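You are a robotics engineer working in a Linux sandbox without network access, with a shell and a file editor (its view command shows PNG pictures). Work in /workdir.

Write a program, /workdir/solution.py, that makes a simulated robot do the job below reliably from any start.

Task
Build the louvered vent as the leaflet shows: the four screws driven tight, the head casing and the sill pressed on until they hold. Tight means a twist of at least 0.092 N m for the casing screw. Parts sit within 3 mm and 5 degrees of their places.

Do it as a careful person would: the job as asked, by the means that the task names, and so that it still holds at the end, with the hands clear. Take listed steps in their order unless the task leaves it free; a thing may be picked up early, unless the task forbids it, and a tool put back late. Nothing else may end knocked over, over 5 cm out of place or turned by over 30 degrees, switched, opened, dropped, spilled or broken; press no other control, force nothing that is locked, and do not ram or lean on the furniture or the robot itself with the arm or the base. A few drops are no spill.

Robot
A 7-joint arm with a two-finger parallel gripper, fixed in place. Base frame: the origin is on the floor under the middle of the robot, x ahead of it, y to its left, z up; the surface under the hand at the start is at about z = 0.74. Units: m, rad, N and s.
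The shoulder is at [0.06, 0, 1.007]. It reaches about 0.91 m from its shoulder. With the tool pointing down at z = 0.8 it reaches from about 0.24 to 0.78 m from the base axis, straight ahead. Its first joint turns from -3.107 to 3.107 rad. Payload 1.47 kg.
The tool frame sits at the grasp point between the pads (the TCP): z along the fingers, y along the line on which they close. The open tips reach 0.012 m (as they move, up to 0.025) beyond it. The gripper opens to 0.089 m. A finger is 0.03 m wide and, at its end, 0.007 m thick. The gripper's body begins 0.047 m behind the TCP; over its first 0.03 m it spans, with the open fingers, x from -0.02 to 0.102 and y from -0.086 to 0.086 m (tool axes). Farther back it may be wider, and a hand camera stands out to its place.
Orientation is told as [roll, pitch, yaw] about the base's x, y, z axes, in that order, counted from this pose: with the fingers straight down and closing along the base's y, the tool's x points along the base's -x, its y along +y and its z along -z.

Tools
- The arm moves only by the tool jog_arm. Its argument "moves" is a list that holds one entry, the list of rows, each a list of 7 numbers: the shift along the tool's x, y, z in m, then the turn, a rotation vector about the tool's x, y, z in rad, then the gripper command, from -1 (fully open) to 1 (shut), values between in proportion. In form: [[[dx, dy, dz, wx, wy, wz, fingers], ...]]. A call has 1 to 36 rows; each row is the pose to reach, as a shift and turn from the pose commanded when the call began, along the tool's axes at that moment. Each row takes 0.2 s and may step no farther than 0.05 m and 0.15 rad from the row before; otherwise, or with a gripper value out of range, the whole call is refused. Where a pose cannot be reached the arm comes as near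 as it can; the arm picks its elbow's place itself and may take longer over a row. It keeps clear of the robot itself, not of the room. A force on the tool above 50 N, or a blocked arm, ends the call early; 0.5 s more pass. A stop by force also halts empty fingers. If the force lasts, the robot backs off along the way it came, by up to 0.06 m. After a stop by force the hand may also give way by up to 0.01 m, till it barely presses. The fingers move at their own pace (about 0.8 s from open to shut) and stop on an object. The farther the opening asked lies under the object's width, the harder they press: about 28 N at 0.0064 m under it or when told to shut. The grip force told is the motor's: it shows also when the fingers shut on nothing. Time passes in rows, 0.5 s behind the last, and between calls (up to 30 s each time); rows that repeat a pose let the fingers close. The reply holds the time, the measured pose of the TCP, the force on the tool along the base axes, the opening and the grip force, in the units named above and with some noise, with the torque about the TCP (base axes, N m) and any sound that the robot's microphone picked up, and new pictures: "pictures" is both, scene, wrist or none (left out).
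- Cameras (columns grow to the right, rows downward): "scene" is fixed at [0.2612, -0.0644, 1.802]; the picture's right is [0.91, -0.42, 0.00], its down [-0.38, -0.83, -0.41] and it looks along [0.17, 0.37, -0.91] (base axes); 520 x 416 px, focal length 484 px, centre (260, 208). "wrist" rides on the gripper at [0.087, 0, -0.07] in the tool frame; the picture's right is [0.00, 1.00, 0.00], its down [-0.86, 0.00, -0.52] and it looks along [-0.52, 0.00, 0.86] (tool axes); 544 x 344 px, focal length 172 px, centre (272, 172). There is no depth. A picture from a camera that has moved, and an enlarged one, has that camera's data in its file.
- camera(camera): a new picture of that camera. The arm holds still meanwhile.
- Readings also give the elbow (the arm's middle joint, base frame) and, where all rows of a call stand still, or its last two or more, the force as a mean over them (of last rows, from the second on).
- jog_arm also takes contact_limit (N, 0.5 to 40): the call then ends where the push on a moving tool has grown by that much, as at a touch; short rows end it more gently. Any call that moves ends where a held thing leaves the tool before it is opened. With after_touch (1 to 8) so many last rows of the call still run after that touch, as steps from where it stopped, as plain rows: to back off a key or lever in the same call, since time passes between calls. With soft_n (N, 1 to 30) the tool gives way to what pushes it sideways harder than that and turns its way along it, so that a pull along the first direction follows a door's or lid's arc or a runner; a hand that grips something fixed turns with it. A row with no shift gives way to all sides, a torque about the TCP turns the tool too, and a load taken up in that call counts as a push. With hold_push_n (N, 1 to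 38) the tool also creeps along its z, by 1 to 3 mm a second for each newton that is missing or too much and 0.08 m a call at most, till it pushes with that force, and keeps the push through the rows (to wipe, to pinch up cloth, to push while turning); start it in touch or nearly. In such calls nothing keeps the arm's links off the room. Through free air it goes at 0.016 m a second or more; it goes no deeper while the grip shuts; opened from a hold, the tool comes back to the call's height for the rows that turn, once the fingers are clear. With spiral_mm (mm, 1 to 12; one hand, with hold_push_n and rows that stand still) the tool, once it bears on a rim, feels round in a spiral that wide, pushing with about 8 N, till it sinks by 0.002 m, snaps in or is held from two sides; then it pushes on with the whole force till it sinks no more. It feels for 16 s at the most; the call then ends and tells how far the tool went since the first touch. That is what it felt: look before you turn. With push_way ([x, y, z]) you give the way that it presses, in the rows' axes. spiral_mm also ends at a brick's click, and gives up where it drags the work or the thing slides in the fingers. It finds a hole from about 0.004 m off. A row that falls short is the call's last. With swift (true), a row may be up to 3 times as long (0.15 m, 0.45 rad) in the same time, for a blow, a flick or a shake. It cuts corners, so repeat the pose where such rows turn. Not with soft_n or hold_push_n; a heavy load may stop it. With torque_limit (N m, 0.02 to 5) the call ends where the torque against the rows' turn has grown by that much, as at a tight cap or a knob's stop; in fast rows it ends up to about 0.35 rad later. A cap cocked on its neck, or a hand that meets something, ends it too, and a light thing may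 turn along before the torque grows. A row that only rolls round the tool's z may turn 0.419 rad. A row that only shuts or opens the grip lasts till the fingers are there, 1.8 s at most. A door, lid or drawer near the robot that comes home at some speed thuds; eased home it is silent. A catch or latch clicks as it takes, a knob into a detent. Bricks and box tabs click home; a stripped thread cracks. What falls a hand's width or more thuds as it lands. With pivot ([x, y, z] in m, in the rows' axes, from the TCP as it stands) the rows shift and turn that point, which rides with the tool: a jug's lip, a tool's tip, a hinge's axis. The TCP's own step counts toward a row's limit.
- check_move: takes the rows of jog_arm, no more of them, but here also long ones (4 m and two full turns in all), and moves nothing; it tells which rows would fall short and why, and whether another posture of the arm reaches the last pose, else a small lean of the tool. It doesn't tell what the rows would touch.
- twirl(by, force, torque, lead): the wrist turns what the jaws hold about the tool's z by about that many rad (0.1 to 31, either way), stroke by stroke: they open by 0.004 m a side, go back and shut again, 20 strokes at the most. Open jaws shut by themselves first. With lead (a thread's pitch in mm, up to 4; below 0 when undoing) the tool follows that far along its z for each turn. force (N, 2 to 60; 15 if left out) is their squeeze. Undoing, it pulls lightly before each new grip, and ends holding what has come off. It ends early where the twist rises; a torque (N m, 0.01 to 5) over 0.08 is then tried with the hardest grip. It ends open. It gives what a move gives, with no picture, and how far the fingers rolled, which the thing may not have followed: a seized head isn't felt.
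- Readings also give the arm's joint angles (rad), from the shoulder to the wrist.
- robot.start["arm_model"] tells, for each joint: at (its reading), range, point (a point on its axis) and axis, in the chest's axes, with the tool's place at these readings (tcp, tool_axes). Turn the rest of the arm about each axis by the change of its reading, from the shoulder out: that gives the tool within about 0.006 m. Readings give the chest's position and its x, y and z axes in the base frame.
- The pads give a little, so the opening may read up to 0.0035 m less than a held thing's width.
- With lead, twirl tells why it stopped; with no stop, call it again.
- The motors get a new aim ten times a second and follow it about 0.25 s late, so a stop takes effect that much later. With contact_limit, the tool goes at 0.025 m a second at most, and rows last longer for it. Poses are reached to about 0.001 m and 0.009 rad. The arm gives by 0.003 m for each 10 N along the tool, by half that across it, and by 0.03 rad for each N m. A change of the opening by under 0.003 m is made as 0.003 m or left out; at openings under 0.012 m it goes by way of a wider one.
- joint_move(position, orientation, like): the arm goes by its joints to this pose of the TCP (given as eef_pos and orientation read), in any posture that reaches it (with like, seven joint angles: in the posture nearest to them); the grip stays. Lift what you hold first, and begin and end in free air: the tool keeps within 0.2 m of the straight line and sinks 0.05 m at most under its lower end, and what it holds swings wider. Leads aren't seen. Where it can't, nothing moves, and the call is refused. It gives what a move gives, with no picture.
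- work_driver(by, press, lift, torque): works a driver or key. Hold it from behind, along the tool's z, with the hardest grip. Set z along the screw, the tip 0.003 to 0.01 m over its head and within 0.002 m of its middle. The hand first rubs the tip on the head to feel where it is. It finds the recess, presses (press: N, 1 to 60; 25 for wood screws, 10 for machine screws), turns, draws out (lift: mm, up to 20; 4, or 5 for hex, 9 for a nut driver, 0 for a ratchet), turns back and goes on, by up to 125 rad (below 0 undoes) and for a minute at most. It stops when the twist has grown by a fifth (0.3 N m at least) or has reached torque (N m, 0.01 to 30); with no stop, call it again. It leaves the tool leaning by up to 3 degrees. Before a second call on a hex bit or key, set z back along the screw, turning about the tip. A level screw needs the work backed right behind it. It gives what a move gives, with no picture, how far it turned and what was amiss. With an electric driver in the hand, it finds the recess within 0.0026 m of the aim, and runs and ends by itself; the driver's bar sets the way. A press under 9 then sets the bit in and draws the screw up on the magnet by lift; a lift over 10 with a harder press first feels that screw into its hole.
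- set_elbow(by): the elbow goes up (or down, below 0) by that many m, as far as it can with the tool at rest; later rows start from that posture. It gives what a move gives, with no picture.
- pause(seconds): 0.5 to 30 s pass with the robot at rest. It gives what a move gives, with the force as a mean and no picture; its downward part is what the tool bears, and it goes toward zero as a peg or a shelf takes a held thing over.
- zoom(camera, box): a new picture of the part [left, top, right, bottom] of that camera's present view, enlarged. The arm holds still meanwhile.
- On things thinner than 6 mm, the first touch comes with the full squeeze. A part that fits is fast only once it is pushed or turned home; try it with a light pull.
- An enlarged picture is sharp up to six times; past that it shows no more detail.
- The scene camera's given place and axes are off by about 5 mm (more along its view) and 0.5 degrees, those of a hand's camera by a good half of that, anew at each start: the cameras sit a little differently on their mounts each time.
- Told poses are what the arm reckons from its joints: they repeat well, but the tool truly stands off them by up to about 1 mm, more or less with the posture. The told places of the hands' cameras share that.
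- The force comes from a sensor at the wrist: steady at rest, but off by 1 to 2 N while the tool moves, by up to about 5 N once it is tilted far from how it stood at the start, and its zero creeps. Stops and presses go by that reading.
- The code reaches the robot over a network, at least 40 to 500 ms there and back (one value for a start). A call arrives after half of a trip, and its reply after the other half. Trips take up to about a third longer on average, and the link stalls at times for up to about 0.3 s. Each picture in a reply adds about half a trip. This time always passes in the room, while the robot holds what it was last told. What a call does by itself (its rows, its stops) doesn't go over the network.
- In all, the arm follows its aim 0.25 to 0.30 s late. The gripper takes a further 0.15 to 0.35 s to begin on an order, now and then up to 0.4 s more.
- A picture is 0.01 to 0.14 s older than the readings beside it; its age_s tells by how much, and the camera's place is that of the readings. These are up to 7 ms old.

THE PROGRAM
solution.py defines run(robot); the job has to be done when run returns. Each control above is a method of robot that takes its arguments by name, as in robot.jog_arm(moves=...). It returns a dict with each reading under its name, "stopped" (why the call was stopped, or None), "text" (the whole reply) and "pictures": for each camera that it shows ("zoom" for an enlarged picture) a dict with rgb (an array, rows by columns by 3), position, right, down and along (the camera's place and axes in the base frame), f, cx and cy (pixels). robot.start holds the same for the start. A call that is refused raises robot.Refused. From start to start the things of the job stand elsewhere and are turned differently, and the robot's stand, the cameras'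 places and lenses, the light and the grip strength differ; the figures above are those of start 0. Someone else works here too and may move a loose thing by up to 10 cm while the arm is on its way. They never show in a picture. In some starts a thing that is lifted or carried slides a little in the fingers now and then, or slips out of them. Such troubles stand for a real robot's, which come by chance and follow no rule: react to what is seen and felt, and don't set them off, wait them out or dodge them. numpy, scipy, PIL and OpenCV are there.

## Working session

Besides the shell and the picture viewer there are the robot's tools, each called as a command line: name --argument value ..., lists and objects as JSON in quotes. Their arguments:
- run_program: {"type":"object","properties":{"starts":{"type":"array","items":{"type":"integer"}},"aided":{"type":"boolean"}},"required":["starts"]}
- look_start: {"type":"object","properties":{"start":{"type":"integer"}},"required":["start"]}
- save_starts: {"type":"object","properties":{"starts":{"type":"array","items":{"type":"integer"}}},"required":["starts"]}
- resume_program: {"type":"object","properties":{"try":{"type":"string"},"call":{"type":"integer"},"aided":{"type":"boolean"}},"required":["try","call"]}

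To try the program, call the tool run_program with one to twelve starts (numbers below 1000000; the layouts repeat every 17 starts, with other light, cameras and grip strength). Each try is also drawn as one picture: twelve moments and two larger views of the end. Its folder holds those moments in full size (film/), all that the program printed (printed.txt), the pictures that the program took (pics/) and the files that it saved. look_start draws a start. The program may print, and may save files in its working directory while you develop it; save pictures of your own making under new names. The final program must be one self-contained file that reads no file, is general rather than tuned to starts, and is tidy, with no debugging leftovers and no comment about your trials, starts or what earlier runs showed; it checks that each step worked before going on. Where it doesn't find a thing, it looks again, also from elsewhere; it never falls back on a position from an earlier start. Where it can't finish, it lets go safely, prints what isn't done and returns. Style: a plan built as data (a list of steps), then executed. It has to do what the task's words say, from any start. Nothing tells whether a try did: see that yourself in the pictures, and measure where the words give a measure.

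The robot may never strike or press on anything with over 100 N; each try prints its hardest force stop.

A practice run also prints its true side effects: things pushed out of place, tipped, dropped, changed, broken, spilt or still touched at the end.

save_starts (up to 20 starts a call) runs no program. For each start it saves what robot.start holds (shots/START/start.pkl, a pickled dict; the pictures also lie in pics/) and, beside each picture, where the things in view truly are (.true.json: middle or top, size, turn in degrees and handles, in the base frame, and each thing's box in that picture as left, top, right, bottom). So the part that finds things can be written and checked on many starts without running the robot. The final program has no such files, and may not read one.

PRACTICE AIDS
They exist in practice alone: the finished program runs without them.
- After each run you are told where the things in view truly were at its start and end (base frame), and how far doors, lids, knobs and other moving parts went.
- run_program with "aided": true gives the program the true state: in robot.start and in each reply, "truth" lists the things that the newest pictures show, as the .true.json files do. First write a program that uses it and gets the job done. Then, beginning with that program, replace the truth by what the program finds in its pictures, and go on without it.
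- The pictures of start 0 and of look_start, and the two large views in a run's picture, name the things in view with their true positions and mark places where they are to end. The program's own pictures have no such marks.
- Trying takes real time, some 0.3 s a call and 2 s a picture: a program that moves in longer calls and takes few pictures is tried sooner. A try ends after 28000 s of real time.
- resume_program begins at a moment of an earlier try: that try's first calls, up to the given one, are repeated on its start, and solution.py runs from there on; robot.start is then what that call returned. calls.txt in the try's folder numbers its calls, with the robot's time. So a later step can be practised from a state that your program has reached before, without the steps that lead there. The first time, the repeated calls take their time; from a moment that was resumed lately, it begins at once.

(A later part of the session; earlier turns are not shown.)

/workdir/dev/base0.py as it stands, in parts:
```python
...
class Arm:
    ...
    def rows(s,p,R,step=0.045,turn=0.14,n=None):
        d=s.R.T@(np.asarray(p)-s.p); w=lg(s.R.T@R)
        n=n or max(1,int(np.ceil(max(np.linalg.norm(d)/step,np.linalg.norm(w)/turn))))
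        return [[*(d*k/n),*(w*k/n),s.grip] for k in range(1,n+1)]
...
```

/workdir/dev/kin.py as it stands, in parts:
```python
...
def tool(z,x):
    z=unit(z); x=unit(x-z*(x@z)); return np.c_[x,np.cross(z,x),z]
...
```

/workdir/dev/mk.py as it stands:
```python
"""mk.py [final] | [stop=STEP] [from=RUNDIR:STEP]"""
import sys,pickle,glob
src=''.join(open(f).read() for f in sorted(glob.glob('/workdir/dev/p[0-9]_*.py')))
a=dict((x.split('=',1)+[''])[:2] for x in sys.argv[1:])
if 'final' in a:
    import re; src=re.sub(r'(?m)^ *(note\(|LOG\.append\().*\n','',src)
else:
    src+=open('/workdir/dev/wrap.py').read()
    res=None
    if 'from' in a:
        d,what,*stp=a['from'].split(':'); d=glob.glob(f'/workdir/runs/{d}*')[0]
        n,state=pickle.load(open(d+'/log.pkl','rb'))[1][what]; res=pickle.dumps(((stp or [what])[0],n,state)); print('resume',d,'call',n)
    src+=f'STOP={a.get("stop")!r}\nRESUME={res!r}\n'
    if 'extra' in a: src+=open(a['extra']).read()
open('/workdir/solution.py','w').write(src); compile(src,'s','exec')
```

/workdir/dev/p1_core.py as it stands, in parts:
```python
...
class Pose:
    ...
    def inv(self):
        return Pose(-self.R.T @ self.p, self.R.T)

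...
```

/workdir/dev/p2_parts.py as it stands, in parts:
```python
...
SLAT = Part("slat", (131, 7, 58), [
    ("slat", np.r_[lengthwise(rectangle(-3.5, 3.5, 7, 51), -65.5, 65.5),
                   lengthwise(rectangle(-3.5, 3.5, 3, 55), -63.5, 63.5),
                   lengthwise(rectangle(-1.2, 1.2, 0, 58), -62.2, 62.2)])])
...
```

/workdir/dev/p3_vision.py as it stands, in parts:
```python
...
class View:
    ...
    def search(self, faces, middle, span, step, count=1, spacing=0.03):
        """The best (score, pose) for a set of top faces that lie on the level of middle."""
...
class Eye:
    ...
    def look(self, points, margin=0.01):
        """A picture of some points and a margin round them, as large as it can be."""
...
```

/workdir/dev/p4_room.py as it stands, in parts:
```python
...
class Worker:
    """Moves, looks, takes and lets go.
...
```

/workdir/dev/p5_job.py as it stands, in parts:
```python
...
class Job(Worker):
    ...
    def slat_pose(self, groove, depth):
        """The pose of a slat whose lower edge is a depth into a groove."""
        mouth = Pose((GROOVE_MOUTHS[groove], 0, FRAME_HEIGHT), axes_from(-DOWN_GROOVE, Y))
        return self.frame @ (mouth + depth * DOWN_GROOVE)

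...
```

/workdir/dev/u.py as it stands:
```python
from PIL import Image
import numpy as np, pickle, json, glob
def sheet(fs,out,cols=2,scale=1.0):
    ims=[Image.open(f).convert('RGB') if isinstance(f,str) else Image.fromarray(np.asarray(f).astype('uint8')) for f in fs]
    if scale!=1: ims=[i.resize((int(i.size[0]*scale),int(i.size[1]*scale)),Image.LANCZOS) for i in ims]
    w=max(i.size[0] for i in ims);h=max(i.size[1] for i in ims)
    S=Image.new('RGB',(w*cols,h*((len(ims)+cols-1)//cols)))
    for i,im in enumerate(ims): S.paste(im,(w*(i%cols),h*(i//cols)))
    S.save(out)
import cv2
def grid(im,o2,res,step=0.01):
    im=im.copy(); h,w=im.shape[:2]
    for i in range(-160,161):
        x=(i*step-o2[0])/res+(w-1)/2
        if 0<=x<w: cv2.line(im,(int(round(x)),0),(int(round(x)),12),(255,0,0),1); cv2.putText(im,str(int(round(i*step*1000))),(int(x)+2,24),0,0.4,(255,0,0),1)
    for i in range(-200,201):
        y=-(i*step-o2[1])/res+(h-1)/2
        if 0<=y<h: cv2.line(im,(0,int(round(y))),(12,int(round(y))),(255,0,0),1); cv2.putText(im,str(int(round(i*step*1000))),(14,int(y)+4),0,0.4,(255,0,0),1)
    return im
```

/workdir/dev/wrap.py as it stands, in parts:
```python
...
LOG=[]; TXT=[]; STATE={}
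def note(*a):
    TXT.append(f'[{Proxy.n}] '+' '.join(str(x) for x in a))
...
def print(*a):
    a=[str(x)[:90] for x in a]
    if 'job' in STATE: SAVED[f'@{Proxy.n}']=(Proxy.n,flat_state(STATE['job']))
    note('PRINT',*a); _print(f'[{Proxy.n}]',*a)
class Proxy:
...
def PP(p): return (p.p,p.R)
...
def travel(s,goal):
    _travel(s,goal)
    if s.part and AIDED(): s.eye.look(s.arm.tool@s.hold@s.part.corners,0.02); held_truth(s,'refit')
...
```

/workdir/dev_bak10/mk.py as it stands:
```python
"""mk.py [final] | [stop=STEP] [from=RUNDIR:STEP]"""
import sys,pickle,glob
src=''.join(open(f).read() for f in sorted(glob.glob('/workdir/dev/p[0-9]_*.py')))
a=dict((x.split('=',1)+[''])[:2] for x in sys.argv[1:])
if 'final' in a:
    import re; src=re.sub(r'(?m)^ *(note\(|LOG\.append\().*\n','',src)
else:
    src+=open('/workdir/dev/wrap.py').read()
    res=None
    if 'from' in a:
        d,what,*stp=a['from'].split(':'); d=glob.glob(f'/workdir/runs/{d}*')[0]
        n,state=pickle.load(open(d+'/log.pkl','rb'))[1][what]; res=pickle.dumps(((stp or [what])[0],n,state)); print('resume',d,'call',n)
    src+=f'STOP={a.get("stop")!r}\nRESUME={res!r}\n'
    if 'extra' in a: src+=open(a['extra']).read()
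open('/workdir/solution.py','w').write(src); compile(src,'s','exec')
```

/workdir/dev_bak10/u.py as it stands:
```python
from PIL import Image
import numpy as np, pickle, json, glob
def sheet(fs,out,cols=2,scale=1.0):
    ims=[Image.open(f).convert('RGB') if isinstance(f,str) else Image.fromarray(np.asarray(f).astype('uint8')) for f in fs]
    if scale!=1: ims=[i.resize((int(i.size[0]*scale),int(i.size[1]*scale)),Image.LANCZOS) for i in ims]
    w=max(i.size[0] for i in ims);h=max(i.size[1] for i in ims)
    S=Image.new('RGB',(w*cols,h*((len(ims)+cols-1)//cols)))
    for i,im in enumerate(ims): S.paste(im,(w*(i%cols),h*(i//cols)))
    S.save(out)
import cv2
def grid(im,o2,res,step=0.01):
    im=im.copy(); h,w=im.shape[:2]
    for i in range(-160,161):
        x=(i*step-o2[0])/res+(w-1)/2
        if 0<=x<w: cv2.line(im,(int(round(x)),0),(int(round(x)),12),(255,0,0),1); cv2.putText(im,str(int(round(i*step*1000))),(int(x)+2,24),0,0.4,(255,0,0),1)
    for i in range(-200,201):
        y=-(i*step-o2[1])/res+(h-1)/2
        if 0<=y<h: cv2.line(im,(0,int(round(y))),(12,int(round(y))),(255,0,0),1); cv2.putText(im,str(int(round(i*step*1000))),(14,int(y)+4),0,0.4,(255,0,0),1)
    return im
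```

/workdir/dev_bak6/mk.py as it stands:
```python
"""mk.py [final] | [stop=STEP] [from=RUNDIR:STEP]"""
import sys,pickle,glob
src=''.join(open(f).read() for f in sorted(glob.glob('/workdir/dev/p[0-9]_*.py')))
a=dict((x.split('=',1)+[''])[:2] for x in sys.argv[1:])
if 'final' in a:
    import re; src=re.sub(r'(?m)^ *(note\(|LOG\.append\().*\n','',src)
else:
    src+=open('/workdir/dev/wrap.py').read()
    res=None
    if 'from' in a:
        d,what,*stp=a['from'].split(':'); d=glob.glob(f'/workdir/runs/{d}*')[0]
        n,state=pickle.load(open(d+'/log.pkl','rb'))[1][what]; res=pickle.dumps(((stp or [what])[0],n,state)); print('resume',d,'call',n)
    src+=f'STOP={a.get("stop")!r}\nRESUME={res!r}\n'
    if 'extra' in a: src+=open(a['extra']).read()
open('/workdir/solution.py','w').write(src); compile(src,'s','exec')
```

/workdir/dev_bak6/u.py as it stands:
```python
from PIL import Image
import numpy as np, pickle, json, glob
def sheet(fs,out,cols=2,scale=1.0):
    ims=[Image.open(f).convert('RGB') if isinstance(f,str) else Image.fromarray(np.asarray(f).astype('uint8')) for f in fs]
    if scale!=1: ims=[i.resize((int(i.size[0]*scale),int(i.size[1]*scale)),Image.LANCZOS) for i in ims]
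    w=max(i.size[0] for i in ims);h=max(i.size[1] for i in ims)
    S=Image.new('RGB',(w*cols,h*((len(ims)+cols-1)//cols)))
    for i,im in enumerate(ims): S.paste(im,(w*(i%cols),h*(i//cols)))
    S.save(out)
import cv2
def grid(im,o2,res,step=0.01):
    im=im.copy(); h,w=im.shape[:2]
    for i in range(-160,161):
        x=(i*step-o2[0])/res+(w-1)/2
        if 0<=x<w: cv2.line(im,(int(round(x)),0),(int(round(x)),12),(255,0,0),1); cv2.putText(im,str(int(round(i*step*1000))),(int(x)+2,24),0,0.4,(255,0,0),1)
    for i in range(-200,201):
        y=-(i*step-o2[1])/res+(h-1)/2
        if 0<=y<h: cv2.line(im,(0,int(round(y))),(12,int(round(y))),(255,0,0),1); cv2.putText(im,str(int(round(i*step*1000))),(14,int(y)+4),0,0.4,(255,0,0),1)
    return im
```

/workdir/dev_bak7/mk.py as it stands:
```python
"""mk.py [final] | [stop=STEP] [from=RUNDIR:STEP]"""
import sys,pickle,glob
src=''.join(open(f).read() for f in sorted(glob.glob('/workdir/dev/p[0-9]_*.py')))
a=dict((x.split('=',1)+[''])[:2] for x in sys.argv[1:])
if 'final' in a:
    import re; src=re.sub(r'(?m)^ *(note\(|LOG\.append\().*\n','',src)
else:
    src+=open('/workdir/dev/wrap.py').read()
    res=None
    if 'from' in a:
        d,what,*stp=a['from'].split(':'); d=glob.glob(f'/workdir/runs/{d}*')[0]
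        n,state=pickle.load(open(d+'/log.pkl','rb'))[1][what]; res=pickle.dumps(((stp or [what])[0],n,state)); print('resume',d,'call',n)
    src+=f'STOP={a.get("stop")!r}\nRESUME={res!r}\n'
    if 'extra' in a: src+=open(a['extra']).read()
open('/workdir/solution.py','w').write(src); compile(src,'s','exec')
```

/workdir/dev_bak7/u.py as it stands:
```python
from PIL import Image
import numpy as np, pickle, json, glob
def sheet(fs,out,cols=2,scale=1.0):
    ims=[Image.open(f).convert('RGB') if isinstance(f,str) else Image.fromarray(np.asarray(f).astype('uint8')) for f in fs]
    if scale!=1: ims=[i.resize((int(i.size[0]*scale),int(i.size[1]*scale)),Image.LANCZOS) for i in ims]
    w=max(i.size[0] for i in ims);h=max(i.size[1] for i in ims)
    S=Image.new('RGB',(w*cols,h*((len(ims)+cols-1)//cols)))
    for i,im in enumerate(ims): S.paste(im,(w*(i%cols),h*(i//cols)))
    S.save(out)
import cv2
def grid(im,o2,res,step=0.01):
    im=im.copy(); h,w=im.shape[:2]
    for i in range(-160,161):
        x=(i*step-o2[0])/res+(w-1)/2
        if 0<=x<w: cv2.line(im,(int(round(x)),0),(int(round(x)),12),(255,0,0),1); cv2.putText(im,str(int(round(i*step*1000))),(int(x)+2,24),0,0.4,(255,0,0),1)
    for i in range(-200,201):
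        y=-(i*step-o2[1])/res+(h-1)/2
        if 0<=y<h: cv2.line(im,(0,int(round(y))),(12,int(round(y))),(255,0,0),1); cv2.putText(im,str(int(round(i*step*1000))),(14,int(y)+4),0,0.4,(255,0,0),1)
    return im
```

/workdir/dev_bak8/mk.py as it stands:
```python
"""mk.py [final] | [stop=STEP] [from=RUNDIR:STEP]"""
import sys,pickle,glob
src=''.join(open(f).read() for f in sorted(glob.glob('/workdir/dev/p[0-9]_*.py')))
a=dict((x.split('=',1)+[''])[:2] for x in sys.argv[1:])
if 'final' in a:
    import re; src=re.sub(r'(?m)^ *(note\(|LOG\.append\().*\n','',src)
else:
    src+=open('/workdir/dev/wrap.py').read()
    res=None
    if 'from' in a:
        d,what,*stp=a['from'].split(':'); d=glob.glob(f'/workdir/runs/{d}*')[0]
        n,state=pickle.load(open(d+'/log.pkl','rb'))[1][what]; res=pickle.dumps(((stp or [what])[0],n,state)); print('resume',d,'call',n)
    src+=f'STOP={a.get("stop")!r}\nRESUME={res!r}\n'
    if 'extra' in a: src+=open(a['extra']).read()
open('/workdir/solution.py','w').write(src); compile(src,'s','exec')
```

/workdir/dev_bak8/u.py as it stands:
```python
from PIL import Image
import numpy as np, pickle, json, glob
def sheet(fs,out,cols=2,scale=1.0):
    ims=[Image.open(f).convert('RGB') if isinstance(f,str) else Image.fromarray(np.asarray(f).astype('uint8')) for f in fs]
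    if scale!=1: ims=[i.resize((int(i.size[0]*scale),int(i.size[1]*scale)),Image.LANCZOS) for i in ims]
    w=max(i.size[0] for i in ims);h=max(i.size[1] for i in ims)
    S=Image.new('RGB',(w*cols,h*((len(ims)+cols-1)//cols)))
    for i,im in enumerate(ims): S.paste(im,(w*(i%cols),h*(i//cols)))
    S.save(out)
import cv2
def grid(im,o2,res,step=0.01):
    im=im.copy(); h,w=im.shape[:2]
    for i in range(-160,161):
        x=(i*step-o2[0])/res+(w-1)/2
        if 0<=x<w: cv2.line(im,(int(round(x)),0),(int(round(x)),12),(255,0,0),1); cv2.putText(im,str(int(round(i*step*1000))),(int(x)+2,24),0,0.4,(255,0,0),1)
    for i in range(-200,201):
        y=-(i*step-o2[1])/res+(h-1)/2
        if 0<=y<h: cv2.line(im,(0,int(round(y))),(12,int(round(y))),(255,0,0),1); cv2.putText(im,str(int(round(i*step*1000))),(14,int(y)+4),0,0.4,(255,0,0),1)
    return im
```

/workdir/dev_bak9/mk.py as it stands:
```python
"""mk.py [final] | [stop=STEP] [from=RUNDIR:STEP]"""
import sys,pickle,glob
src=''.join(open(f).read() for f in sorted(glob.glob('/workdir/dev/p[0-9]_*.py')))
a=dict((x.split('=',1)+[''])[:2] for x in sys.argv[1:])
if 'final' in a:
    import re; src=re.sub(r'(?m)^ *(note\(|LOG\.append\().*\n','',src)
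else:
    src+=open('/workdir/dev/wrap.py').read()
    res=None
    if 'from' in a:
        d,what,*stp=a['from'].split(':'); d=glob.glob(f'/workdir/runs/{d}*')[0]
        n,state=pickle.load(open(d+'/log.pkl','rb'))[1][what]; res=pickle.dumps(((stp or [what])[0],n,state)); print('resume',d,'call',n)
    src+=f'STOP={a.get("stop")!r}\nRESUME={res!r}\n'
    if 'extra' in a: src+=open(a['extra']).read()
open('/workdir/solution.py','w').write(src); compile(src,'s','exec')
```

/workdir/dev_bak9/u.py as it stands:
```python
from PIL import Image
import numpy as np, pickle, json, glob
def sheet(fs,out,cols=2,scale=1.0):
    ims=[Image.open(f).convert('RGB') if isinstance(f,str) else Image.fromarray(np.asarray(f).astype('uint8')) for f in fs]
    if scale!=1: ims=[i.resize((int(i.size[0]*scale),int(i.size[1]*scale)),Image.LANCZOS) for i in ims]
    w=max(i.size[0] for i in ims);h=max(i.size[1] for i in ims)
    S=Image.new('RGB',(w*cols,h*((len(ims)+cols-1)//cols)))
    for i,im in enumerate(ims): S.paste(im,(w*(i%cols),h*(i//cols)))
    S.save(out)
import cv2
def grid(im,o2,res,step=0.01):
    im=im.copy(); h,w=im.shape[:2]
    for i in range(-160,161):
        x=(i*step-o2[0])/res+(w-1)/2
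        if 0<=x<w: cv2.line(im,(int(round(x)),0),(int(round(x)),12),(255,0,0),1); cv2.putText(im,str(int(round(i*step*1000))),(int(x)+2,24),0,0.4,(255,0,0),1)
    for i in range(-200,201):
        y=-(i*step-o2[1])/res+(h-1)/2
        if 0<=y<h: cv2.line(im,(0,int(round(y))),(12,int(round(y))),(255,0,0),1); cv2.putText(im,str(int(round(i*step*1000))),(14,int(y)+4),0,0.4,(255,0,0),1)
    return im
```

```bash
cd /workdir/runs; cat > ../dev/t77.py <<'E'
import glob,re,sys
for b in sys.argv[1:]:
  for d in sorted(glob.glob(f'/workdir/runs/{b}_*')):
    t=open(d+'/log.txt').read(); parts=re.split(r'\[\d+\] == ',t)[1:]
    o=[];s=[];c=[];dr=[];pr=[]
    for p in parts:
        name=p.split(' t ')[0]
        fe=[float(x) for x in re.findall(r'feel short (-?[\d.]+)',p)]
        if name.startswith('slat'): o.append('%d'%(len(fe)-2)+('(%.0f)'%fe[1] if len(fe)>3 else '')); pr.append(fe[-1]-5)
        if name.startswith('stand screw'):
            k=p.rsplit('shut screw True',1)[-1]; s.append(len(re.findall('feel short',k)))
        if name in('far side casing','near side casing','sill','head casing'): c.append(len(re.findall('SPIRAL',p)))
        if name.startswith('drive'): dr.append(len(re.findall(r'\] drive ',p)))
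    print(d[-12:],' '.join(o),'| push %.1f..%.1f'%(min(pr),max(pr)),'| screws',s,'| spirals',c,'| drive',dr)
E
python3 ../dev/t77.py 104 108
```

```text
104_start140 1 1 1 1 1 1 1 1 1 | push 1.5..2.6 | screws [1, 1, 1, 1] | spirals [0, 0, 0, 0] | drive [1, 1, 1, 1]
104_start141 1 2(24) 1 2(14) 1 1 1 2(13) 1 | push 1.1..2.8 | screws [3, 1, 1, 1] | spirals [1, 0, 1, 0] | drive [1, 1, 1, 1]
104_start142 1 1 1 1 1 2(19) 3(18) 16(11) 1 | push -2.5..-1.9 | screws [1, 1, 1, 3] | spirals [0, 0, 0, 1] | drive [1, 1, 1, 1]
104_start143 1 1 1 1 1 1 1 1 3(15) | push 0.7..1.3 | screws [3, 4, 1, 1] | spirals [0, 0, 1, 1] | drive [1, 1, 1, 1]
104_start144 1 1 1 1 1 1 1 1 1 | push 1.2..2.3 | screws [1, 1, 1, 1] | spirals [0, 1, 1, 1] | drive [1, 1, 1, 1]
104_start145 1 1 1 1 1 1 1 1 1 | push 0.7..1.2 | screws [1, 1, 1, 1] | spirals [0, 0, 0, 0] | drive [1, 1, 1, 1]
104_start146 1 1 1 1 1 1 1 1 1 | push 0.5..1.3 | screws [3, 1, 1, 1] | spirals [2, 1, 5, 0] | drive [1, 1, 1, 1]
104_start147 1 1 1 4(14) 1 1 1 1 1 | push -0.6..0.8 | screws [1, 1, 1, 1] | spirals [0, 0, 0, 1] | drive [1, 1, 1, 1]
104_start148 4(28) 4(19) 4(19) 4(17) 1 1 5(20) 4(10) 32(21) | push -3.0..-2.0 | screws [] | spirals [] | drive []
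104_start149 1 1 1 1 1 1 1 1 1 | push 0.7..1.2 | screws [1, 1, 1, 1] | spirals [0, 0, 1, 0] | drive [1, 1, 1, 1]
104_start150 1 1 3(20) 3(20) 3(21) 3(25) 3(21) 3(14) 3(15) | push -1.2..0.2 | screws [1, 1, 1, 1] | spirals [0, 1, 1, 0] | drive [1, 1, 1, 1]
104_start151 1 1 1 1 1 1 1 1 1 | push 0.0..0.6 | screws [1, 1, 1, 1] | spirals [0, 0, 1, 0] | drive [1, 1, 1, 1]
108_start148 1 1 1 1 3(33) 3(26) 3(21) 3(16) 1 | push -0.2..1.0 | screws [1, 1, 1, 1] | spirals [0, 0, 0, 1] | drive [1, 1, 1, 1]
108_start152 1 1 1 1 1 1 1 1 1 | push 0.4..1.5 | screws [1, 1, 1, 1] | spirals [0, 0, 1, 0] | drive [1, 1, 1, 1]
108_start153 1 1 1 1 1 1 1 1 1 | push 0.0..1.1 | screws [1, 1, 1, 1] | spirals [0, 0, 1, 1] | drive [1, 1, 1, 1]
108_start154 1 1 1 1 1 1 1 1 1 | push 0.6..1.5 | screws [1, 1, 1, 1] | spirals [0, 0, 1, 0] | drive [1, 1, 1, 1]
108_start155 1 1 1 1 1 1 1 1 1 | push 0.4..1.1 | screws [1, 3, 1, 1] | spirals [0, 0, 1, 0] | drive [1, 1, 1, 1]
108_start156 1 2(25) 1 1 1 1 1 1 1 | push 0.4..1.8 | screws [1, 1, 1, 1] | spirals [0, 0, 0, 1] | drive [1, 1, 1, 1]
108_start157 1 1 1 1 1 1 1 1 2(14) | push 0.5..1.0 | screws [1, 1, 1, 3] | spirals [0, 0, 1, 1] | drive [1, 1, 1, 1]
108_start158 1 1 1 1 1 1 1 1 16(33) | push 0.3..1.0 | screws [1, 3, 1, 1] | spirals [0, 0, 0, 0] | drive [1, 1, 1, 1]
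108_start159 1 1 2(20) 1 3(18) 1 3(20) 3(13) 1 | push -0.3..1.0 | screws [1, 1, 1, 1] | spirals [0, 0, 1, 1] | drive [1, 1, 1, 1]
108_start160 1 1 1 1 1 1 2(20) 2(15) 1 | push 0.2..0.8 | screws [1, 1, 1, 1] | spirals [0, 0, 0, 1] | drive [1, 1, 1, 1]
108_start161 1 1 1 1 1 1 3(29) 1 1 | push 0.7..1.7 | screws [1, 3, 1, 1] | spirals [0, 1, 1, 1] | drive [1, 1, 1, 1]
108_start162 1 1 1 1 1 50(31) 1 1 1 | push 0.0..0.7 | screws [1, 1, 1, 1] | spirals [0, 0, 0, 1] | drive [1, 1, 1, 1]
```

```bash
cd /workdir/runs; awk '/== slat 4/,/== measure the frame once/' 108_start148/log.txt | cut -c1-190 | grep -v "   fit\|   hole\|search" | head -70; awk '/== slat 3/,/== slat 9/' 108_start159/log.txt | cut -c1-190 | grep  "feel\|==" 
```

```text
[109] == slat 4 t 197.3
[114]    feel short 0.0 tcp [-293.   -36.8   60.7] q [0.7 0.4 0.4 2.2 0.4 0.6 1.5]
[115]    shut slat True 7.1 tool z [-34.  -1. -94.]
[119]    feel short 0.0 tcp [45.5 -7.2 73.1] q [0.2 0.5 0.  1.9 1.  1.1 2. ]
[126]     jog_arm {'contact_limit': 6} stop: stopped in row 2: touch [] F [0.6, 0.0, 0.4] M [0.04, 0.05, 0.02] gap 0.0 z 0.813
[126]    feel short 5.1 tcp [31.6  4.5 72.3] q [ 0.1  0.4  0.3  2.1  0.7  0.6 -0.9]
[127] == slat 5 t 237.9
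[132]    feel short -0.1 tcp [-292.9  -64.6   60.5] q [0.8 0.3 0.3 2.3 0.5 0.5 1.5]
[133]    shut slat True 7.1 tool z [-34.  -1. -94.]
[137]     jog_arm {'contact_limit': 4} stop: stopped in row 1: touch [] F [0.1, 0.1, 0.0] M [0.18, 0.02, 0.06] gap 0.0068 z 0.838
[137]    feel short 33.1 tcp [96.5 -6.5 96.6] q [ 0.2  0.6 -0.1  1.8  0.9  1.2  2.1]
[139]     jog_arm {'contact_limit': 4} stop: stopped in row 2: touch [] F [0.5, -0.3, -0.7] M [0.09, 0.05, 0.07] gap 0.0071 z 0.8333
[139]    feel short 26.4 tcp [91.7 -7.5 91.9] q [ 0.2  0.6 -0.1  1.8  0.9  1.2  2.1]
[141]    feel short -0.2 tcp [73.1 -8.8 72.8] q [ 0.2  0.6 -0.1  1.9  1.   1.1  2. ]
[148]     jog_arm {'contact_limit': 6} stop: stopped in row 2: touch [] F [0.3, 0.4, 0.0] M [0.07, 0.07, 0.02] gap 0.0 z 0.8129
[148]    feel short 5.2 tcp [59.9  4.5 72.2] q [ 0.1  0.4  0.2  2.1  0.7  0.6 -1. ]
[149] == slat 6 t 285.7
[153]    feel short -0.5 tcp [-292.6  -93.4   60.1] q [0.8 0.2 0.3 2.4 0.5 0.5 1.4]
[154]    shut slat True 6.8 tool z [-34.  -0. -94.]
[158]     jog_arm {'contact_limit': 4} stop: stopped in row 2: touch [] F [0.6, 0.2, -1.0] M [0.12, 0.08, 0.07] gap 0.0068 z 0.8326
[158]    feel short 26.2 tcp [119.3  -7.9  91.3] q [ 0.2  0.6 -0.1  1.7  0.9  1.3  2. ]
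[160]     jog_arm {'contact_limit': 4} stop: stopped in row 2: touch [] F [0.6, 0.0, -1.4] M [0.04, 0.01, 0.09] gap 0.0071 z 0.8295
[160]    feel short 21.0 tcp [115.2  -7.7  88.2] q [ 0.2  0.6 -0.1  1.7  1.   1.3  2. ]
[162]    feel short 0.7 tcp [101.8 -10.   72.9] q [ 0.2  0.6 -0.1  1.8  1.   1.2  2. ]
[169]     jog_arm {'contact_limit': 6} stop: stopped in row 2: touch [] F [0.9, -0.1, 0.6] M [0.04, 0.08, 0.04] gap 0.0 z 0.813
[169]    feel short 5.3 tcp [87.8  5.  72.3] q [ 0.1  0.4  0.2  2.   0.7  0.7 -1. ]
[170] == slat 7 t 332.3
[175]    feel short 0.2 tcp [-293.  -120.3   60.9] q [0.8 0.2 0.4 2.4 0.6 0.5 1.4]
[176]    shut slat True 7.1 tool z [-34.  -0. -94.]
[180]     jog_arm {'contact_limit': 4} stop: stopped in row 2: touch [] F [0.1, 0.2, -0.5] M [0.16, 0.04, 0.04] gap 0.0068 z 0.8292
[180]    feel short 21.2 tcp [144.8  -7.1  87.9] q [ 0.1  0.7 -0.1  1.6  0.9  1.3  2. ]
[182]     jog_arm {'contact_limit': 4} stop: stopped in row 2: touch [] F [0.4, -0.9, -0.7] M [0.03, -0.01, 0.08] gap 0.0071 z 0.8244
[182]    feel short 13.8 tcp [139.1  -6.8  83.1] q [ 0.1  0.7 -0.1  1.6  0.9  1.3  2. ]
[184]    feel short -0.6 tcp [129.2  -9.5  72.7] q [ 0.2  0.7 -0.1  1.7  0.9  1.3  2. ]
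[190]     jog_arm {'contact_limit': 6} stop: stopped in row 2: touch [] F [0.5, -0.2, 0.5] M [0.05, 0.03, 0.02] gap 0.0 z 0.8135
[190]    feel short 5.5 tcp [116.3   0.2  72.8] q [ 0.3  0.4 -0.1  2.1  1.1  0.7  1.8]
[191] == slat 8 t 374.4
[196]    feel short 0.3 tcp [-292.7 -149.1   66.9] q [0.8 0.1 0.4 2.5 0.7 0.5 1.4]
[197]    shut slat True 7.1 tool z [-34.  -0. -94.]
[201]     jog_arm {'contact_limit': 4} stop: stopped in row 1: touch [] F [-0.1, 0.8, 0.7] M [0.23, -0.03, 0.02] gap 0.0068 z 0.8347
[201]    feel short 16.1 tcp [177.1  -7.2  93.5] q [ 0.1  0.7 -0.1  1.5  0.9  1.4  2.1]
[203]     jog_arm {'contact_limit': 4} stop: stopped in row 1: touch [] F [-1.8, -1.0, -0.8] M [0.07, 0.06, 0.08] gap 0.0068 z 0.832
[203]    feel short 11.4 tcp [173.1  -7.8  90.7] q [ 0.1  0.7 -0.1  1.5  0.9  1.4  2.1]
[205]    feel short -0.1 tcp [166.   -9.5  81.7] q [ 0.1  0.7 -0.1  1.6  0.9  1.3  2. ]
[211]     jog_arm {'contact_limit': 6} stop: stopped in row 2: touch [] F [0.2, 0.2, 0.1] M [0.08, 0.01, -0.01] gap 0.0 z 0.8133
[211]    feel short 5.1 tcp [143.9   0.1  72.6] q [ 0.3  0.5 -0.1  2.   1.1  0.7  1.8]
[212] == slat 9 t 415.1
[218]    feel short 0.5 tcp [-306.7 -177.1   61.1] q [ 0.9  0.2  0.6  2.3 -0.5  0.9 -0.5]
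[219]    shut slat True 7.1 tool z [ 34.  -0. -94.]
[224]    feel short 0.8 tcp [-61.5  -6.9  78.2] q [ 0.5  0.4 -0.1  2.1  1.2  1.   2. ]
[230]     jog_arm {'contact_limit': 6} stop: stopped in row 2: touch [] F [0.0, -0.3, -0.2] M [0.08, 0.03, 0.01] gap 0.0 z 0.8129
[230]    feel short 5.7 tcp [-79.6   4.7  72.3] q [ 0.5  0.3  0.2  2.2  0.9  0.4 -0.9]
[231] == measure the frame once more t 467.6
[88] == slat 3 t 141.4
[92]    feel short -0.5 tcp [-290.8  -10.1   60.2] q [ 1.3  0.7 -0.1  1.6  0.5  0.8  1.7]
[97]    feel short 20.3 tcp [31.8 -7.7 86.6] q [ 0.8  0.5 -0.3  2.   1.3  1.   2.1]
[99]    feel short -0.2 tcp [16.6 -7.9 72.8] q [ 0.8  0.5 -0.3  2.   1.4  0.9  2.1]
[105]    feel short 5.8 tcp [ 4.4  4.8 72.5] q [ 0.9  0.4 -0.1  2.1  1.   0.5 -0.8]
[106] == slat 4 t 178.0
[110]    feel short -0.4 tcp [-290.3  -37.4   60.3] q [ 1.5  0.6 -0.2  1.7  0.7  0.7  1.6]
[115]    feel short -0.3 tcp [44.9 -7.9 72.6] q [ 1.   0.5 -0.5  2.   1.4  1.1  2. ]
[121]    feel short 5.8 tcp [32.5  5.3 72.4] q [ 1.   0.4 -0.3  2.1  1.1  0.6 -0.9]
[122] == slat 5 t 213.9
[126]    feel short 0.1 tcp [-289.4  -65.2   60.7] q [ 1.7  0.6 -0.4  1.8  0.8  0.7  1.5]
[131]    feel short 18.3 tcp [85.1 -8.7 87.3] q [ 1.   0.6 -0.7  2.   1.4  1.2  2. ]
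[133]    feel short 17.3 tcp [84.4 -8.6 86.6] q [ 1.   0.6 -0.7  2.   1.4  1.2  2. ]
[135]    feel short 0.4 tcp [ 73.9 -10.6  73.3] q [ 1.   0.6 -0.6  2.   1.4  1.2  2. ]
[141]    feel short 5.7 tcp [60.5  5.1 72.3] q [ 1.1  0.5 -0.5  2.   1.1  0.7 -0.9]
[142] == slat 6 t 255.7
[149]    feel short -0.5 tcp [-290.8  -94.1   60.1] q [1.3 0.5 0.1 2.  0.5 0.6 1.7]
[154]    feel short -0.9 tcp [100.3  -7.4  72.1] q [ 0.6  0.5 -0.3  1.9  1.2  1.1  2.1]
[160]    feel short 5.6 tcp [87.8  5.  72.9] q [ 0.6  0.4 -0.   2.   0.9  0.5 -0.8]
[161] == slat 7 t 296.6
[165]    feel short -0.2 tcp [-289.8 -122.5   60.5] q [ 1.4  0.4 -0.1  2.1  0.6  0.6  1.6]
[170]    feel short 19.6 tcp [142.   -8.2  87.8] q [ 0.7  0.6 -0.4  1.9  1.2  1.2  2.1]
[172]    feel short 10.1 tcp [136.2  -8.8  80.2] q [ 0.7  0.6 -0.4  1.9  1.2  1.2  2. ]
[174]    feel short 0.1 tcp [129.3 -10.6  73.1] q [ 0.7  0.6 -0.4  1.9  1.3  1.2  2. ]
[180]    feel short 5.9 tcp [116.4   5.   72.6] q [ 0.7  0.4 -0.2  2.   1.   0.6 -0.9]
[181] == slat 8 t 340.7
[185]    feel short 0.1 tcp [-290.1 -150.    66.8] q [ 1.5  0.4 -0.1  2.1  0.7  0.5  1.6]
[190]    feel short 12.9 tcp [174.7  -8.   91.1] q [ 0.7  0.6 -0.6  1.8  1.3  1.3  2. ]
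[192]    feel short 11.8 tcp [172.5  -7.7  91.8] q [ 0.7  0.6 -0.6  1.8  1.3  1.3  2. ]
[194]    feel short -0.7 tcp [165.2  -9.6  81.4] q [ 0.7  0.6 -0.5  1.8  1.3  1.3  2. ]
[201]    feel short 5.8 tcp [144.5   4.7  72.5] q [ 0.7  0.5 -0.3  2.   1.   0.7 -1. ]
[202] == slat 9 t 385.7
```

```bash
cd /workdir; cat > solution.py <<'E'
import numpy as np
def run(robot):
    p=np.array(robot.start['eef_pos']); print(p,robot.start['orientation'])
    r=robot.camera(camera='wrist')
    for t in r.get('truth',[]):
        if 'slat' in t['name'] and np.linalg.norm(np.array(t['centre'])-p)<0.06 or 'frame' in t['name']: print(t)
    P=robot.camera(camera='scene')['pictures']['scene']
    d=p-P['position']; u=P['cx']+P['f']*(d@P['right'])/(d@P['along']); v=P['cy']+P['f']*(d@P['down'])/(d@P['along'])
    r=robot.zoom(camera='scene',box=[u-60,v-48,u+60,v+48])
    for t in r.get('truth',[]):
        if 'slat' in t['name'] and np.linalg.norm(np.array(t['centre'])-p)<0.06: print(t)
E
sed -n 188,196p runs/108_start158/calls.txt | cut -c1-150; sed -n 146,152p runs/108_start162/calls.txt | cut -c1-150;  sed -n 133,139p runs/108_start148/calls.txt | cut -c1-150
```

```text
188 431.9 s jog_arm
189 433.4 s jog_arm
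190 434.7 s jog_arm
191 439.0 s jog_arm
192 440.2 s jog_arm
193 441.9 s jog_arm
194 443.0 s jog_arm
195 444.8 s jog_arm
196 445.9 s jog_arm
146 268.0 s jog_arm
147 269.1 s jog_arm
148 274.0 s jog_arm
149 274.9 s jog_arm
150 276.6 s jog_arm
151 277.4 s jog_arm
152 279.3 s jog_arm
133 250.7 s jog_arm
134 251.8 s jog_arm
135 256.2 s jog_arm
136 257.1 s jog_arm
137 258.7 s jog_arm
138 259.6 s jog_arm
139 261.6 s jog_arm
```

resume_program --try "108_start158" --call 192 --aided true

```text
start 158: the program ran to its end; ended at 442 s after 3 calls; force stops 0; side effects: vent slat0 is still touched; picture: runs/109_start158/film.png
truly, at the start (base frame, m): louver slat middle [0.161, 0.444, 0.774], turned 45.0 degrees; louver slat middle [0.181, 0.464, 0.774], turned 45.0 degrees; louver slat middle [0.201, 0.484, 0.774], turned 45.0 degrees; louver slat middle [0.221, 0.503, 0.774], turned 45.0 degrees; louver slat middle [0.241, 0.523, 0.774], turned 45.0 degrees; louver slat middle [0.26, 0.543, 0.774], turned 45.0 degrees; louver slat middle [0.28, 0.563, 0.774], turned 45.0 degrees; louver slat middle [0.3, 0.583, 0.774], turned 45.0 degrees; louver slat middle [0.32, 0.602, 0.774], turned 45.0 degrees; side casing middle [0.328, 0.215, 0.746], turned -47.0 degrees; side casing middle [0.345, 0.295, 0.746], turned -48.0 degrees; head casing middle [0.591, 0.105, 0.755], turned -45.0 degrees; dark sill middle [0.695, 0.054, 0.753], turned -45.0 degrees; vent frame middle [0.499, 0.357, 0.769], turned -45.0 degrees
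truly, at the end (base frame, m): louver slat middle [0.449, 0.405, 0.811], turned -44.0 degrees; louver slat middle [0.577, 0.279, 0.767], turned -45.0 degrees; louver slat middle [0.558, 0.299, 0.767], turned -45.0 degrees; louver slat middle [0.538, 0.318, 0.767], turned -45.0 degrees; louver slat middle [0.518, 0.338, 0.767], turned -45.0 degrees; louver slat middle [0.499, 0.358, 0.767], turned -45.0 degrees; louver slat middle [0.479, 0.378, 0.767], turned -45.0 degrees; louver slat middle [0.459, 0.398, 0.767], turned -45.0 degrees; louver slat middle [0.439, 0.418, 0.767], turned -45.0 degrees; side casing middle [0.328, 0.215, 0.746], turned -47.0 degrees; side casing middle [0.345, 0.295, 0.746], turned -48.0 degrees; head casing middle [0.591, 0.105, 0.755], turned -45.0 degrees; dark sill middle [0.695, 0.054, 0.753], turned -45.0 degrees; vent frame middle [0.499, 0.358, 0.769], turned -45.0 degrees; vent leaflet middle [0.619, 0.549, 0.873], turned -41.0 degrees; electric cross screwdriver middle [0.783, 0.246, 0.899], turned -47.0 degrees
[0.4691 0.3752 0.8443] [0.82, -0.25, 0.532]
{'name': 'louver slat', 'centre': [0.449, 0.405, 0.811], 'size': [0.007, 0.131, 0.058], 'yaw': -44.0, 'tilt': 46, 'foot_top_z': [0.784, 0.838]}
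{'name': 'vent frame', 'centre': [0.499, 0.358, 0.769], 'size': [0.33, 0.164, 0.058], 'yaw': -45.0, 'tilt': 0, 'foot_top_z': [0.74, 0.798]}
{'name': 'louver slat', 'centre': [0.449, 0.405, 0.811], 'size': [0.007, 0.131, 0.058], 'yaw': -44.0, 'tilt': 46, 'foot_top_z': [0.784, 0.838]}
```

resume_program --try "108_start162" --call 149 --aided true

```text
start 162: the program ran to its end; ended at 275 s after 3 calls; force stops 0; side effects: vent slat3 is still touched; picture: runs/110_start162/film.png
truly, at the start (base frame, m): louver slat middle [0.378, 0.15, 0.774], turned 0.0 degrees; louver slat middle [0.406, 0.15, 0.774], turned 0.0 degrees; louver slat middle [0.434, 0.15, 0.774], turned 0.0 degrees; louver slat middle [0.462, 0.15, 0.774], turned 0.0 degrees; louver slat middle [0.49, 0.15, 0.774], turned 0.0 degrees; louver slat middle [0.518, 0.15, 0.774], turned 0.0 degrees; louver slat middle [0.546, 0.15, 0.774], turned 0.0 degrees; louver slat middle [0.574, 0.15, 0.774], turned 0.0 degrees; louver slat middle [0.602, 0.15, 0.774], turned 0.0 degrees; side casing middle [0.346, -0.115, 0.746], turned -91.0 degrees; side casing middle [0.409, -0.129, 0.746], turned -87.0 degrees; head casing middle [0.43, -0.404, 0.755], turned -90.0 degrees; dark sill middle [0.402, -0.501, 0.753], turned 92.0 degrees; casing screw middle [0.521, -0.606, 0.743], turned -66.0 degrees; casing screw middle [0.549, -0.46, 0.743], turned -164.0 degrees; casing screw middle [0.348, -0.312, 0.743], turned -171.0 degrees
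truly, at the end (base frame, m): louver slat middle [0.378, 0.15, 0.774], turned 0.0 degrees; louver slat middle [0.406, 0.15, 0.774], turned 0.0 degrees; louver slat middle [0.434, 0.15, 0.774], turned 0.0 degrees; louver slat middle [0.553, -0.245, 0.81], turned -87.0 degrees; louver slat middle [0.555, -0.177, 0.767], turned -90.0 degrees; louver slat middle [0.555, -0.149, 0.767], turned -90.0 degrees; louver slat middle [0.555, -0.121, 0.767], turned -90.0 degrees; louver slat middle [0.555, -0.093, 0.767], turned -90.0 degrees; louver slat middle [0.555, -0.065, 0.767], turned -90.0 degrees; side casing middle [0.346, -0.115, 0.746], turned -91.0 degrees; side casing middle [0.409, -0.129, 0.746], turned -87.0 degrees; head casing middle [0.43, -0.404, 0.755], turned -90.0 degrees; dark sill middle [0.402, -0.501, 0.753], turned 92.0 degrees; casing screw middle [0.521, -0.606, 0.743], turned -66.0 degrees; casing screw middle [0.549, -0.46, 0.743], turned -164.0 degrees; casing screw middle [0.348, -0.312, 0.743], turned -171.0 degrees
[ 0.5473 -0.2837  0.8463] [0.817, -0.253, -0.253]
{'name': 'louver slat', 'centre': [0.553, -0.245, 0.81], 'size': [0.007, 0.131, 0.058], 'yaw': -87.0, 'tilt': 48, 'foot_top_z': [0.784, 0.836]}
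{'name': 'louver slat', 'centre': [0.553, -0.245, 0.81], 'size': [0.007, 0.131, 0.058], 'yaw': -87.0, 'tilt': 48, 'foot_top_z': [0.784, 0.836]}
```

resume_program --try "108_start148" --call 136 --aided true

```text
start 148: the program ran to its end; ended at 258 s after 3 calls; force stops 0; side effects: vent slat4 is still touched; picture: runs/111_start148/film.png
truly, at the start (base frame, m): louver slat middle [0.161, 0.373, 0.774], turned 45.0 degrees; louver slat middle [0.181, 0.393, 0.774], turned 45.0 degrees; louver slat middle [0.201, 0.413, 0.774], turned 45.0 degrees; louver slat middle [0.221, 0.433, 0.774], turned 45.0 degrees; louver slat middle [0.241, 0.452, 0.774], turned 45.0 degrees; louver slat middle [0.26, 0.472, 0.774], turned 45.0 degrees; louver slat middle [0.28, 0.492, 0.774], turned 45.0 degrees; louver slat middle [0.3, 0.512, 0.774], turned 45.0 degrees; louver slat middle [0.32, 0.532, 0.774], turned 45.0 degrees; side casing middle [0.302, 0.157, 0.746], turned -45.0 degrees; side casing middle [0.439, 0.146, 0.746], turned -42.0 degrees; head casing middle [0.587, -0.011, 0.755], turned -49.0 degrees; dark sill middle [0.643, -0.035, 0.753], turned -45.0 degrees
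truly, at the end (base frame, m): louver slat middle [0.161, 0.373, 0.774], turned 45.0 degrees; louver slat middle [0.181, 0.393, 0.774], turned 45.0 degrees; louver slat middle [0.201, 0.413, 0.774], turned 45.0 degrees; louver slat middle [0.221, 0.433, 0.774], turned 45.0 degrees; louver slat middle [0.555, 0.232, 0.819], turned -47.0 degrees; louver slat middle [0.498, 0.287, 0.767], turned -45.0 degrees; louver slat middle [0.479, 0.307, 0.767], turned -45.0 degrees; louver slat middle [0.459, 0.327, 0.767], turned -45.0 degrees; louver slat middle [0.439, 0.347, 0.767], turned -45.0 degrees; side casing middle [0.302, 0.157, 0.746], turned -45.0 degrees; side casing middle [0.439, 0.146, 0.746], turned -42.0 degrees; head casing middle [0.587, -0.011, 0.755], turned -49.0 degrees; dark sill middle [0.643, -0.035, 0.753], turned -45.0 degrees; vent frame middle [0.499, 0.287, 0.769], turned -45.0 degrees; way bar (green end pushed in: it drives in; red: o middle [0.698, 0.141, 0.848], slid to 0.005 (shut -0.005, open 0.005); electric cross screwdriver middle [0.7, 0.144, 0.899], turned -37.0 degrees
truly, parts that move: way bar (green end pushed in: it drives in; red: o slides from -5 (shut) to 5 (open) mm: 5 at the start, 5 to 5 on the way, 5 at the end
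[0.569  0.2084 0.8472] [0.815, -0.244, 0.522]
{'name': 'louver slat', 'centre': [0.555, 0.232, 0.819], 'size': [0.007, 0.131, 0.058], 'yaw': -47.0, 'tilt': 45, 'foot_top_z': [0.795, 0.842]}
{'name': 'vent frame', 'centre': [0.499, 0.287, 0.769], 'size': [0.33, 0.164, 0.058], 'yaw': -45.0, 'tilt': 0, 'foot_top_z': [0.74, 0.798]}
{'name': 'louver slat', 'centre': [0.555, 0.232, 0.819], 'size': [0.007, 0.131, 0.058], 'yaw': -47.0, 'tilt': 45, 'foot_top_z': [0.795, 0.842]}
```

```bash
cd /workdir; ls runs/109_start158/pics runs/110_start162/pics; python3 -c "
import sys; sys.path.insert(0,'dev')
from u import *
import glob
ims=[]
for r in ('109_start158','110_start162','111_start148'):
    fs=sorted(glob.glob(f'runs/{r}/pics/*.png'))
    for f in fs:
        if ('wrist' in f or 'zoom' in f) and '/000' not in f:
            im=Image.open(f).convert('RGB'); ims.append((f,im))
ims=[np.array(im.resize((544,344)) if 'wrist' in f else im.resize((544,435)).crop((0,45,544,389))) for f,im in ims]
print(len(ims))
sheet(ims[-6:],'pics/a.png',2,1.0)
"
```

```text
runs/109_start158/pics:
231_wrist.json
231_wrist.png
232_scene.json
232_scene.png
233_zoom.json
233_zoom.png

runs/110_start162/pics:
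180_wrist.json
180_wrist.png
181_scene.json
181_scene.png
182_zoom.json
182_zoom.png
6
```

View /workdir/pics/a.png

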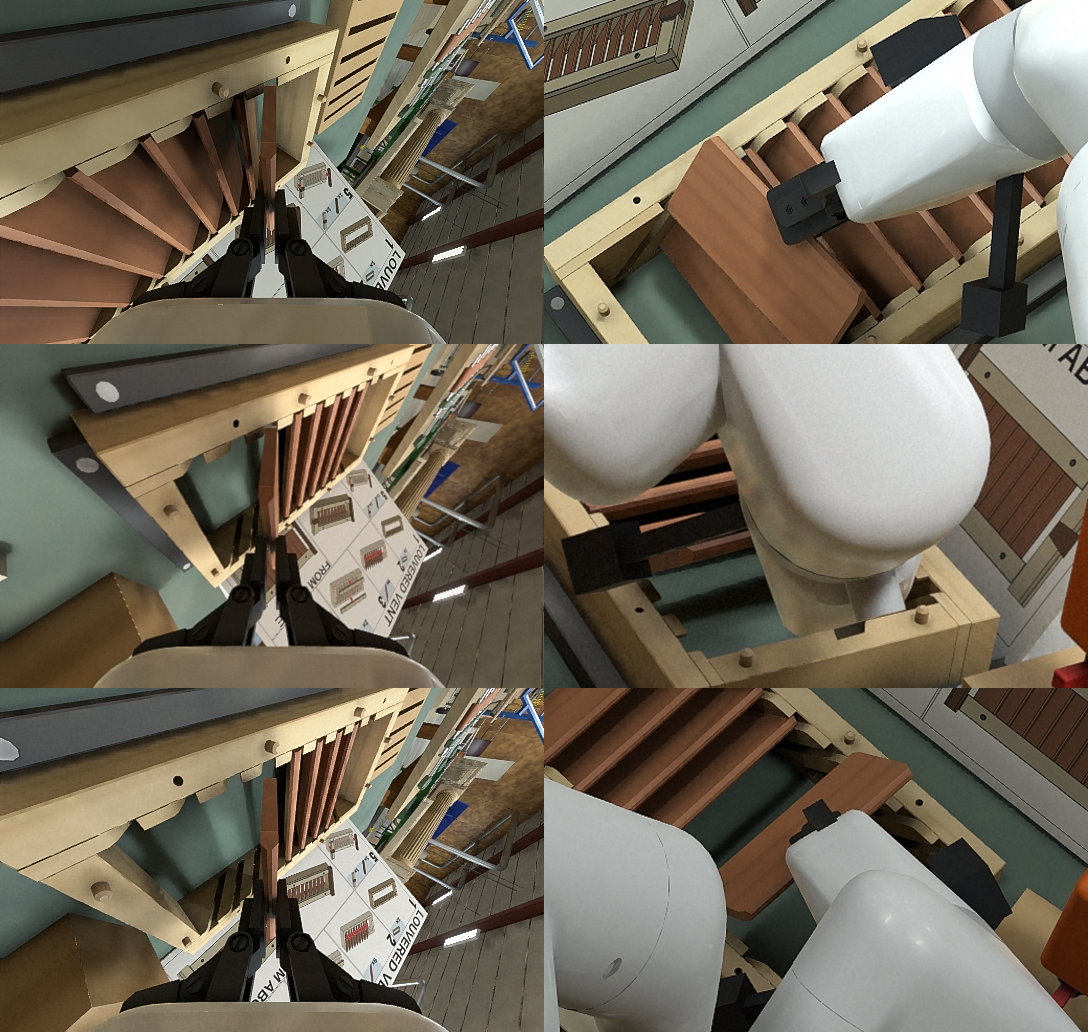

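```bash
cd /workdir/runs; cat > ../dev/t78.py <<'E'
import glob,re,sys
from collections import Counter
C=Counter(); rows=[]
for d in sorted(glob.glob('/workdir/runs/*_start*'),key=lambda d:int(d.split('/')[-1].split('_')[0])):
    b=int(d.split('/')[-1].split('_')[0])
    if b<80: continue
    try: t=open(d+'/log.txt').read()
    except: continue
    if '== find the frame' not in t: continue
    for p in re.split(r'\[\d+\] == ',t)[1:]:
        name=p.split(' t ')[0]
        if not name.startswith('slat') or 'shut slat True' not in p: continue
        k=p.split('shut slat True')[1]; tr=re.search(r'PRINT slat \d: (.*)',k); k=k.split('PRINT')[0]
        fe=[float(x) for x in re.findall(r'feel short (-?[\d.]+)',k)]
        depth=18 if name in('slat 8','slat 9') else 24
        n=next((i for i,x in enumerate(fe) if x<min(9,depth-12)),len(fe)-1)+1
        C[n]+=1
        if n>1 or tr or (fe and fe[0]>2): rows.append((n,d.split('/')[-1],name,[round(x-depth) for x in fe[:n]],'end %.0f'%fe[n-1] if n else '',tr.group(1)[:30] if tr else ''))
print(sorted(C.items()))
for r in sorted(rows,key=lambda r:r[0]):
    if r[0]!=2 or r[-1]: print(*r)
E
python3 ../dev/t78.py
```

```text
[(1, 484), (2, 22), (3, 17), (4, 8), (5, 6), (7, 3)]
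1 082_start76 slat 2 [-19] end 5 
1 098_start113 slat 6 [-20] end 4 
1 104_start144 slat 6 [-17] end 7 
1 104_start140 slat 7 [-17] end 7 
3 104_start143 slat 9 [-3, -5, -18] end -0 
3 104_start150 slat 3 [-4, -4, -24] end 0 
3 104_start150 slat 4 [-4, -7, -23] end 1 
3 104_start150 slat 5 [-3, -5, -24] end 0 
3 104_start150 slat 6 [1, -5, -24] end 0 
3 104_start150 slat 7 [-3, -7, -24] end -0 
3 104_start150 slat 8 [-4, -4, -19] end -1 
3 104_start150 slat 9 [-3, -6, -18] end 0 
3 104_start142 slat 7 [-6, -7, -24] end -0 
3 108_start159 slat 5 [-6, -7, -24] end 0 
3 108_start159 slat 7 [-4, -14, -24] end 0 
3 108_start159 slat 8 [-5, -6, -19] end -1 
3 108_start161 slat 7 [5, 5, -23] end 1 
3 108_start148 slat 5 [9, 2, -24] end -0 
3 108_start148 slat 6 [2, -3, -23] end 1 
3 108_start148 slat 7 [-3, -10, -25] end -1 
3 108_start148 slat 8 [-2, -7, -18] end -0 
4 084_start89 slat 9 [-3, -8, -4, -18] end -0 
4 104_start148 slat 1 [4, 0, 7, -24] end 0 
4 104_start148 slat 2 [-5, -8, 0, -23] end 1 
4 104_start148 slat 3 [-5, -5, -1, -24] end 0 
4 104_start148 slat 4 [-7, 1, 8, -23] end 1 
4 104_start148 slat 8 [-8, -6, -1, -18] end 0 
4 104_start148 slat 9 [3, 5, 6, -17] end 1 the slat is not home in its gr
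4 104_start147 slat 4 [-10, -8, -1, -24] end 0 
5 082_start86 slat 4 [-6, -3, -7, -3, -23] end 1 
5 082_start78 slat 7 [-5, -4, -8, -4, -24] end 0 
5 084_start89 slat 8 [-4, -7, -3, -1, -18] end -0 
5 084_start93 slat 8 [-6, 0, -6, -2, -18] end 0 
5 088_start101 slat 3 [-3, -6, -4, -4, -24] end 0 
5 104_start148 slat 7 [-4, -2, 0, 0, -23] end 1 
7 104_start142 slat 8 [-7, -2, -5, 1, 1, -1, 1] end 19 the slat does not go into its 
7 108_start162 slat 6 [7, 2, 0, -7, -8, -6, -15] end 9 the slat is not home in its gr
7 108_start158 slat 9 [15, 11, 9, 6, 5, 3, -2] end 16 the slat does not go into its 
```

```bash
cd /workdir/dev; cat > xq.py <<'E'
_ins=Job.insert_slat
_gl=Worker.glide
def ins(self):
    groove,depth=self.target
    self.travel(self.slat_pose(groove,-0.045)@self.hold.inv())
    pose=self.arm.tool@self.hold
    v=self.eye.look(pose@SLAT.corners,0.012)
    c=pose@SLAT.middle
    ts=[t for t in Proxy.truth or [] if 'slat' in t['name']]
    LOG.append(dict(kind='hover',n=Proxy.n,pose=PP(pose),frame=PP(self.frame),truth=Proxy.truth,tool=PP(self.arm.tool),step=STATE['what'],groove=groove))
    if ts:
        t=min(ts,key=lambda t:np.linalg.norm(c-t['centre'])); note('   HOVER',pose.R.T@(t['centre']-c)*1000,t['yaw'],t['tilt'])
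    _ins(self)
Job.insert_slat=ins
Worker.travel=_travel
Worker.shut_on=shut
E
python3 mk.py extra=xq.py "stop=far side casing"
```

```text
(no output)
```

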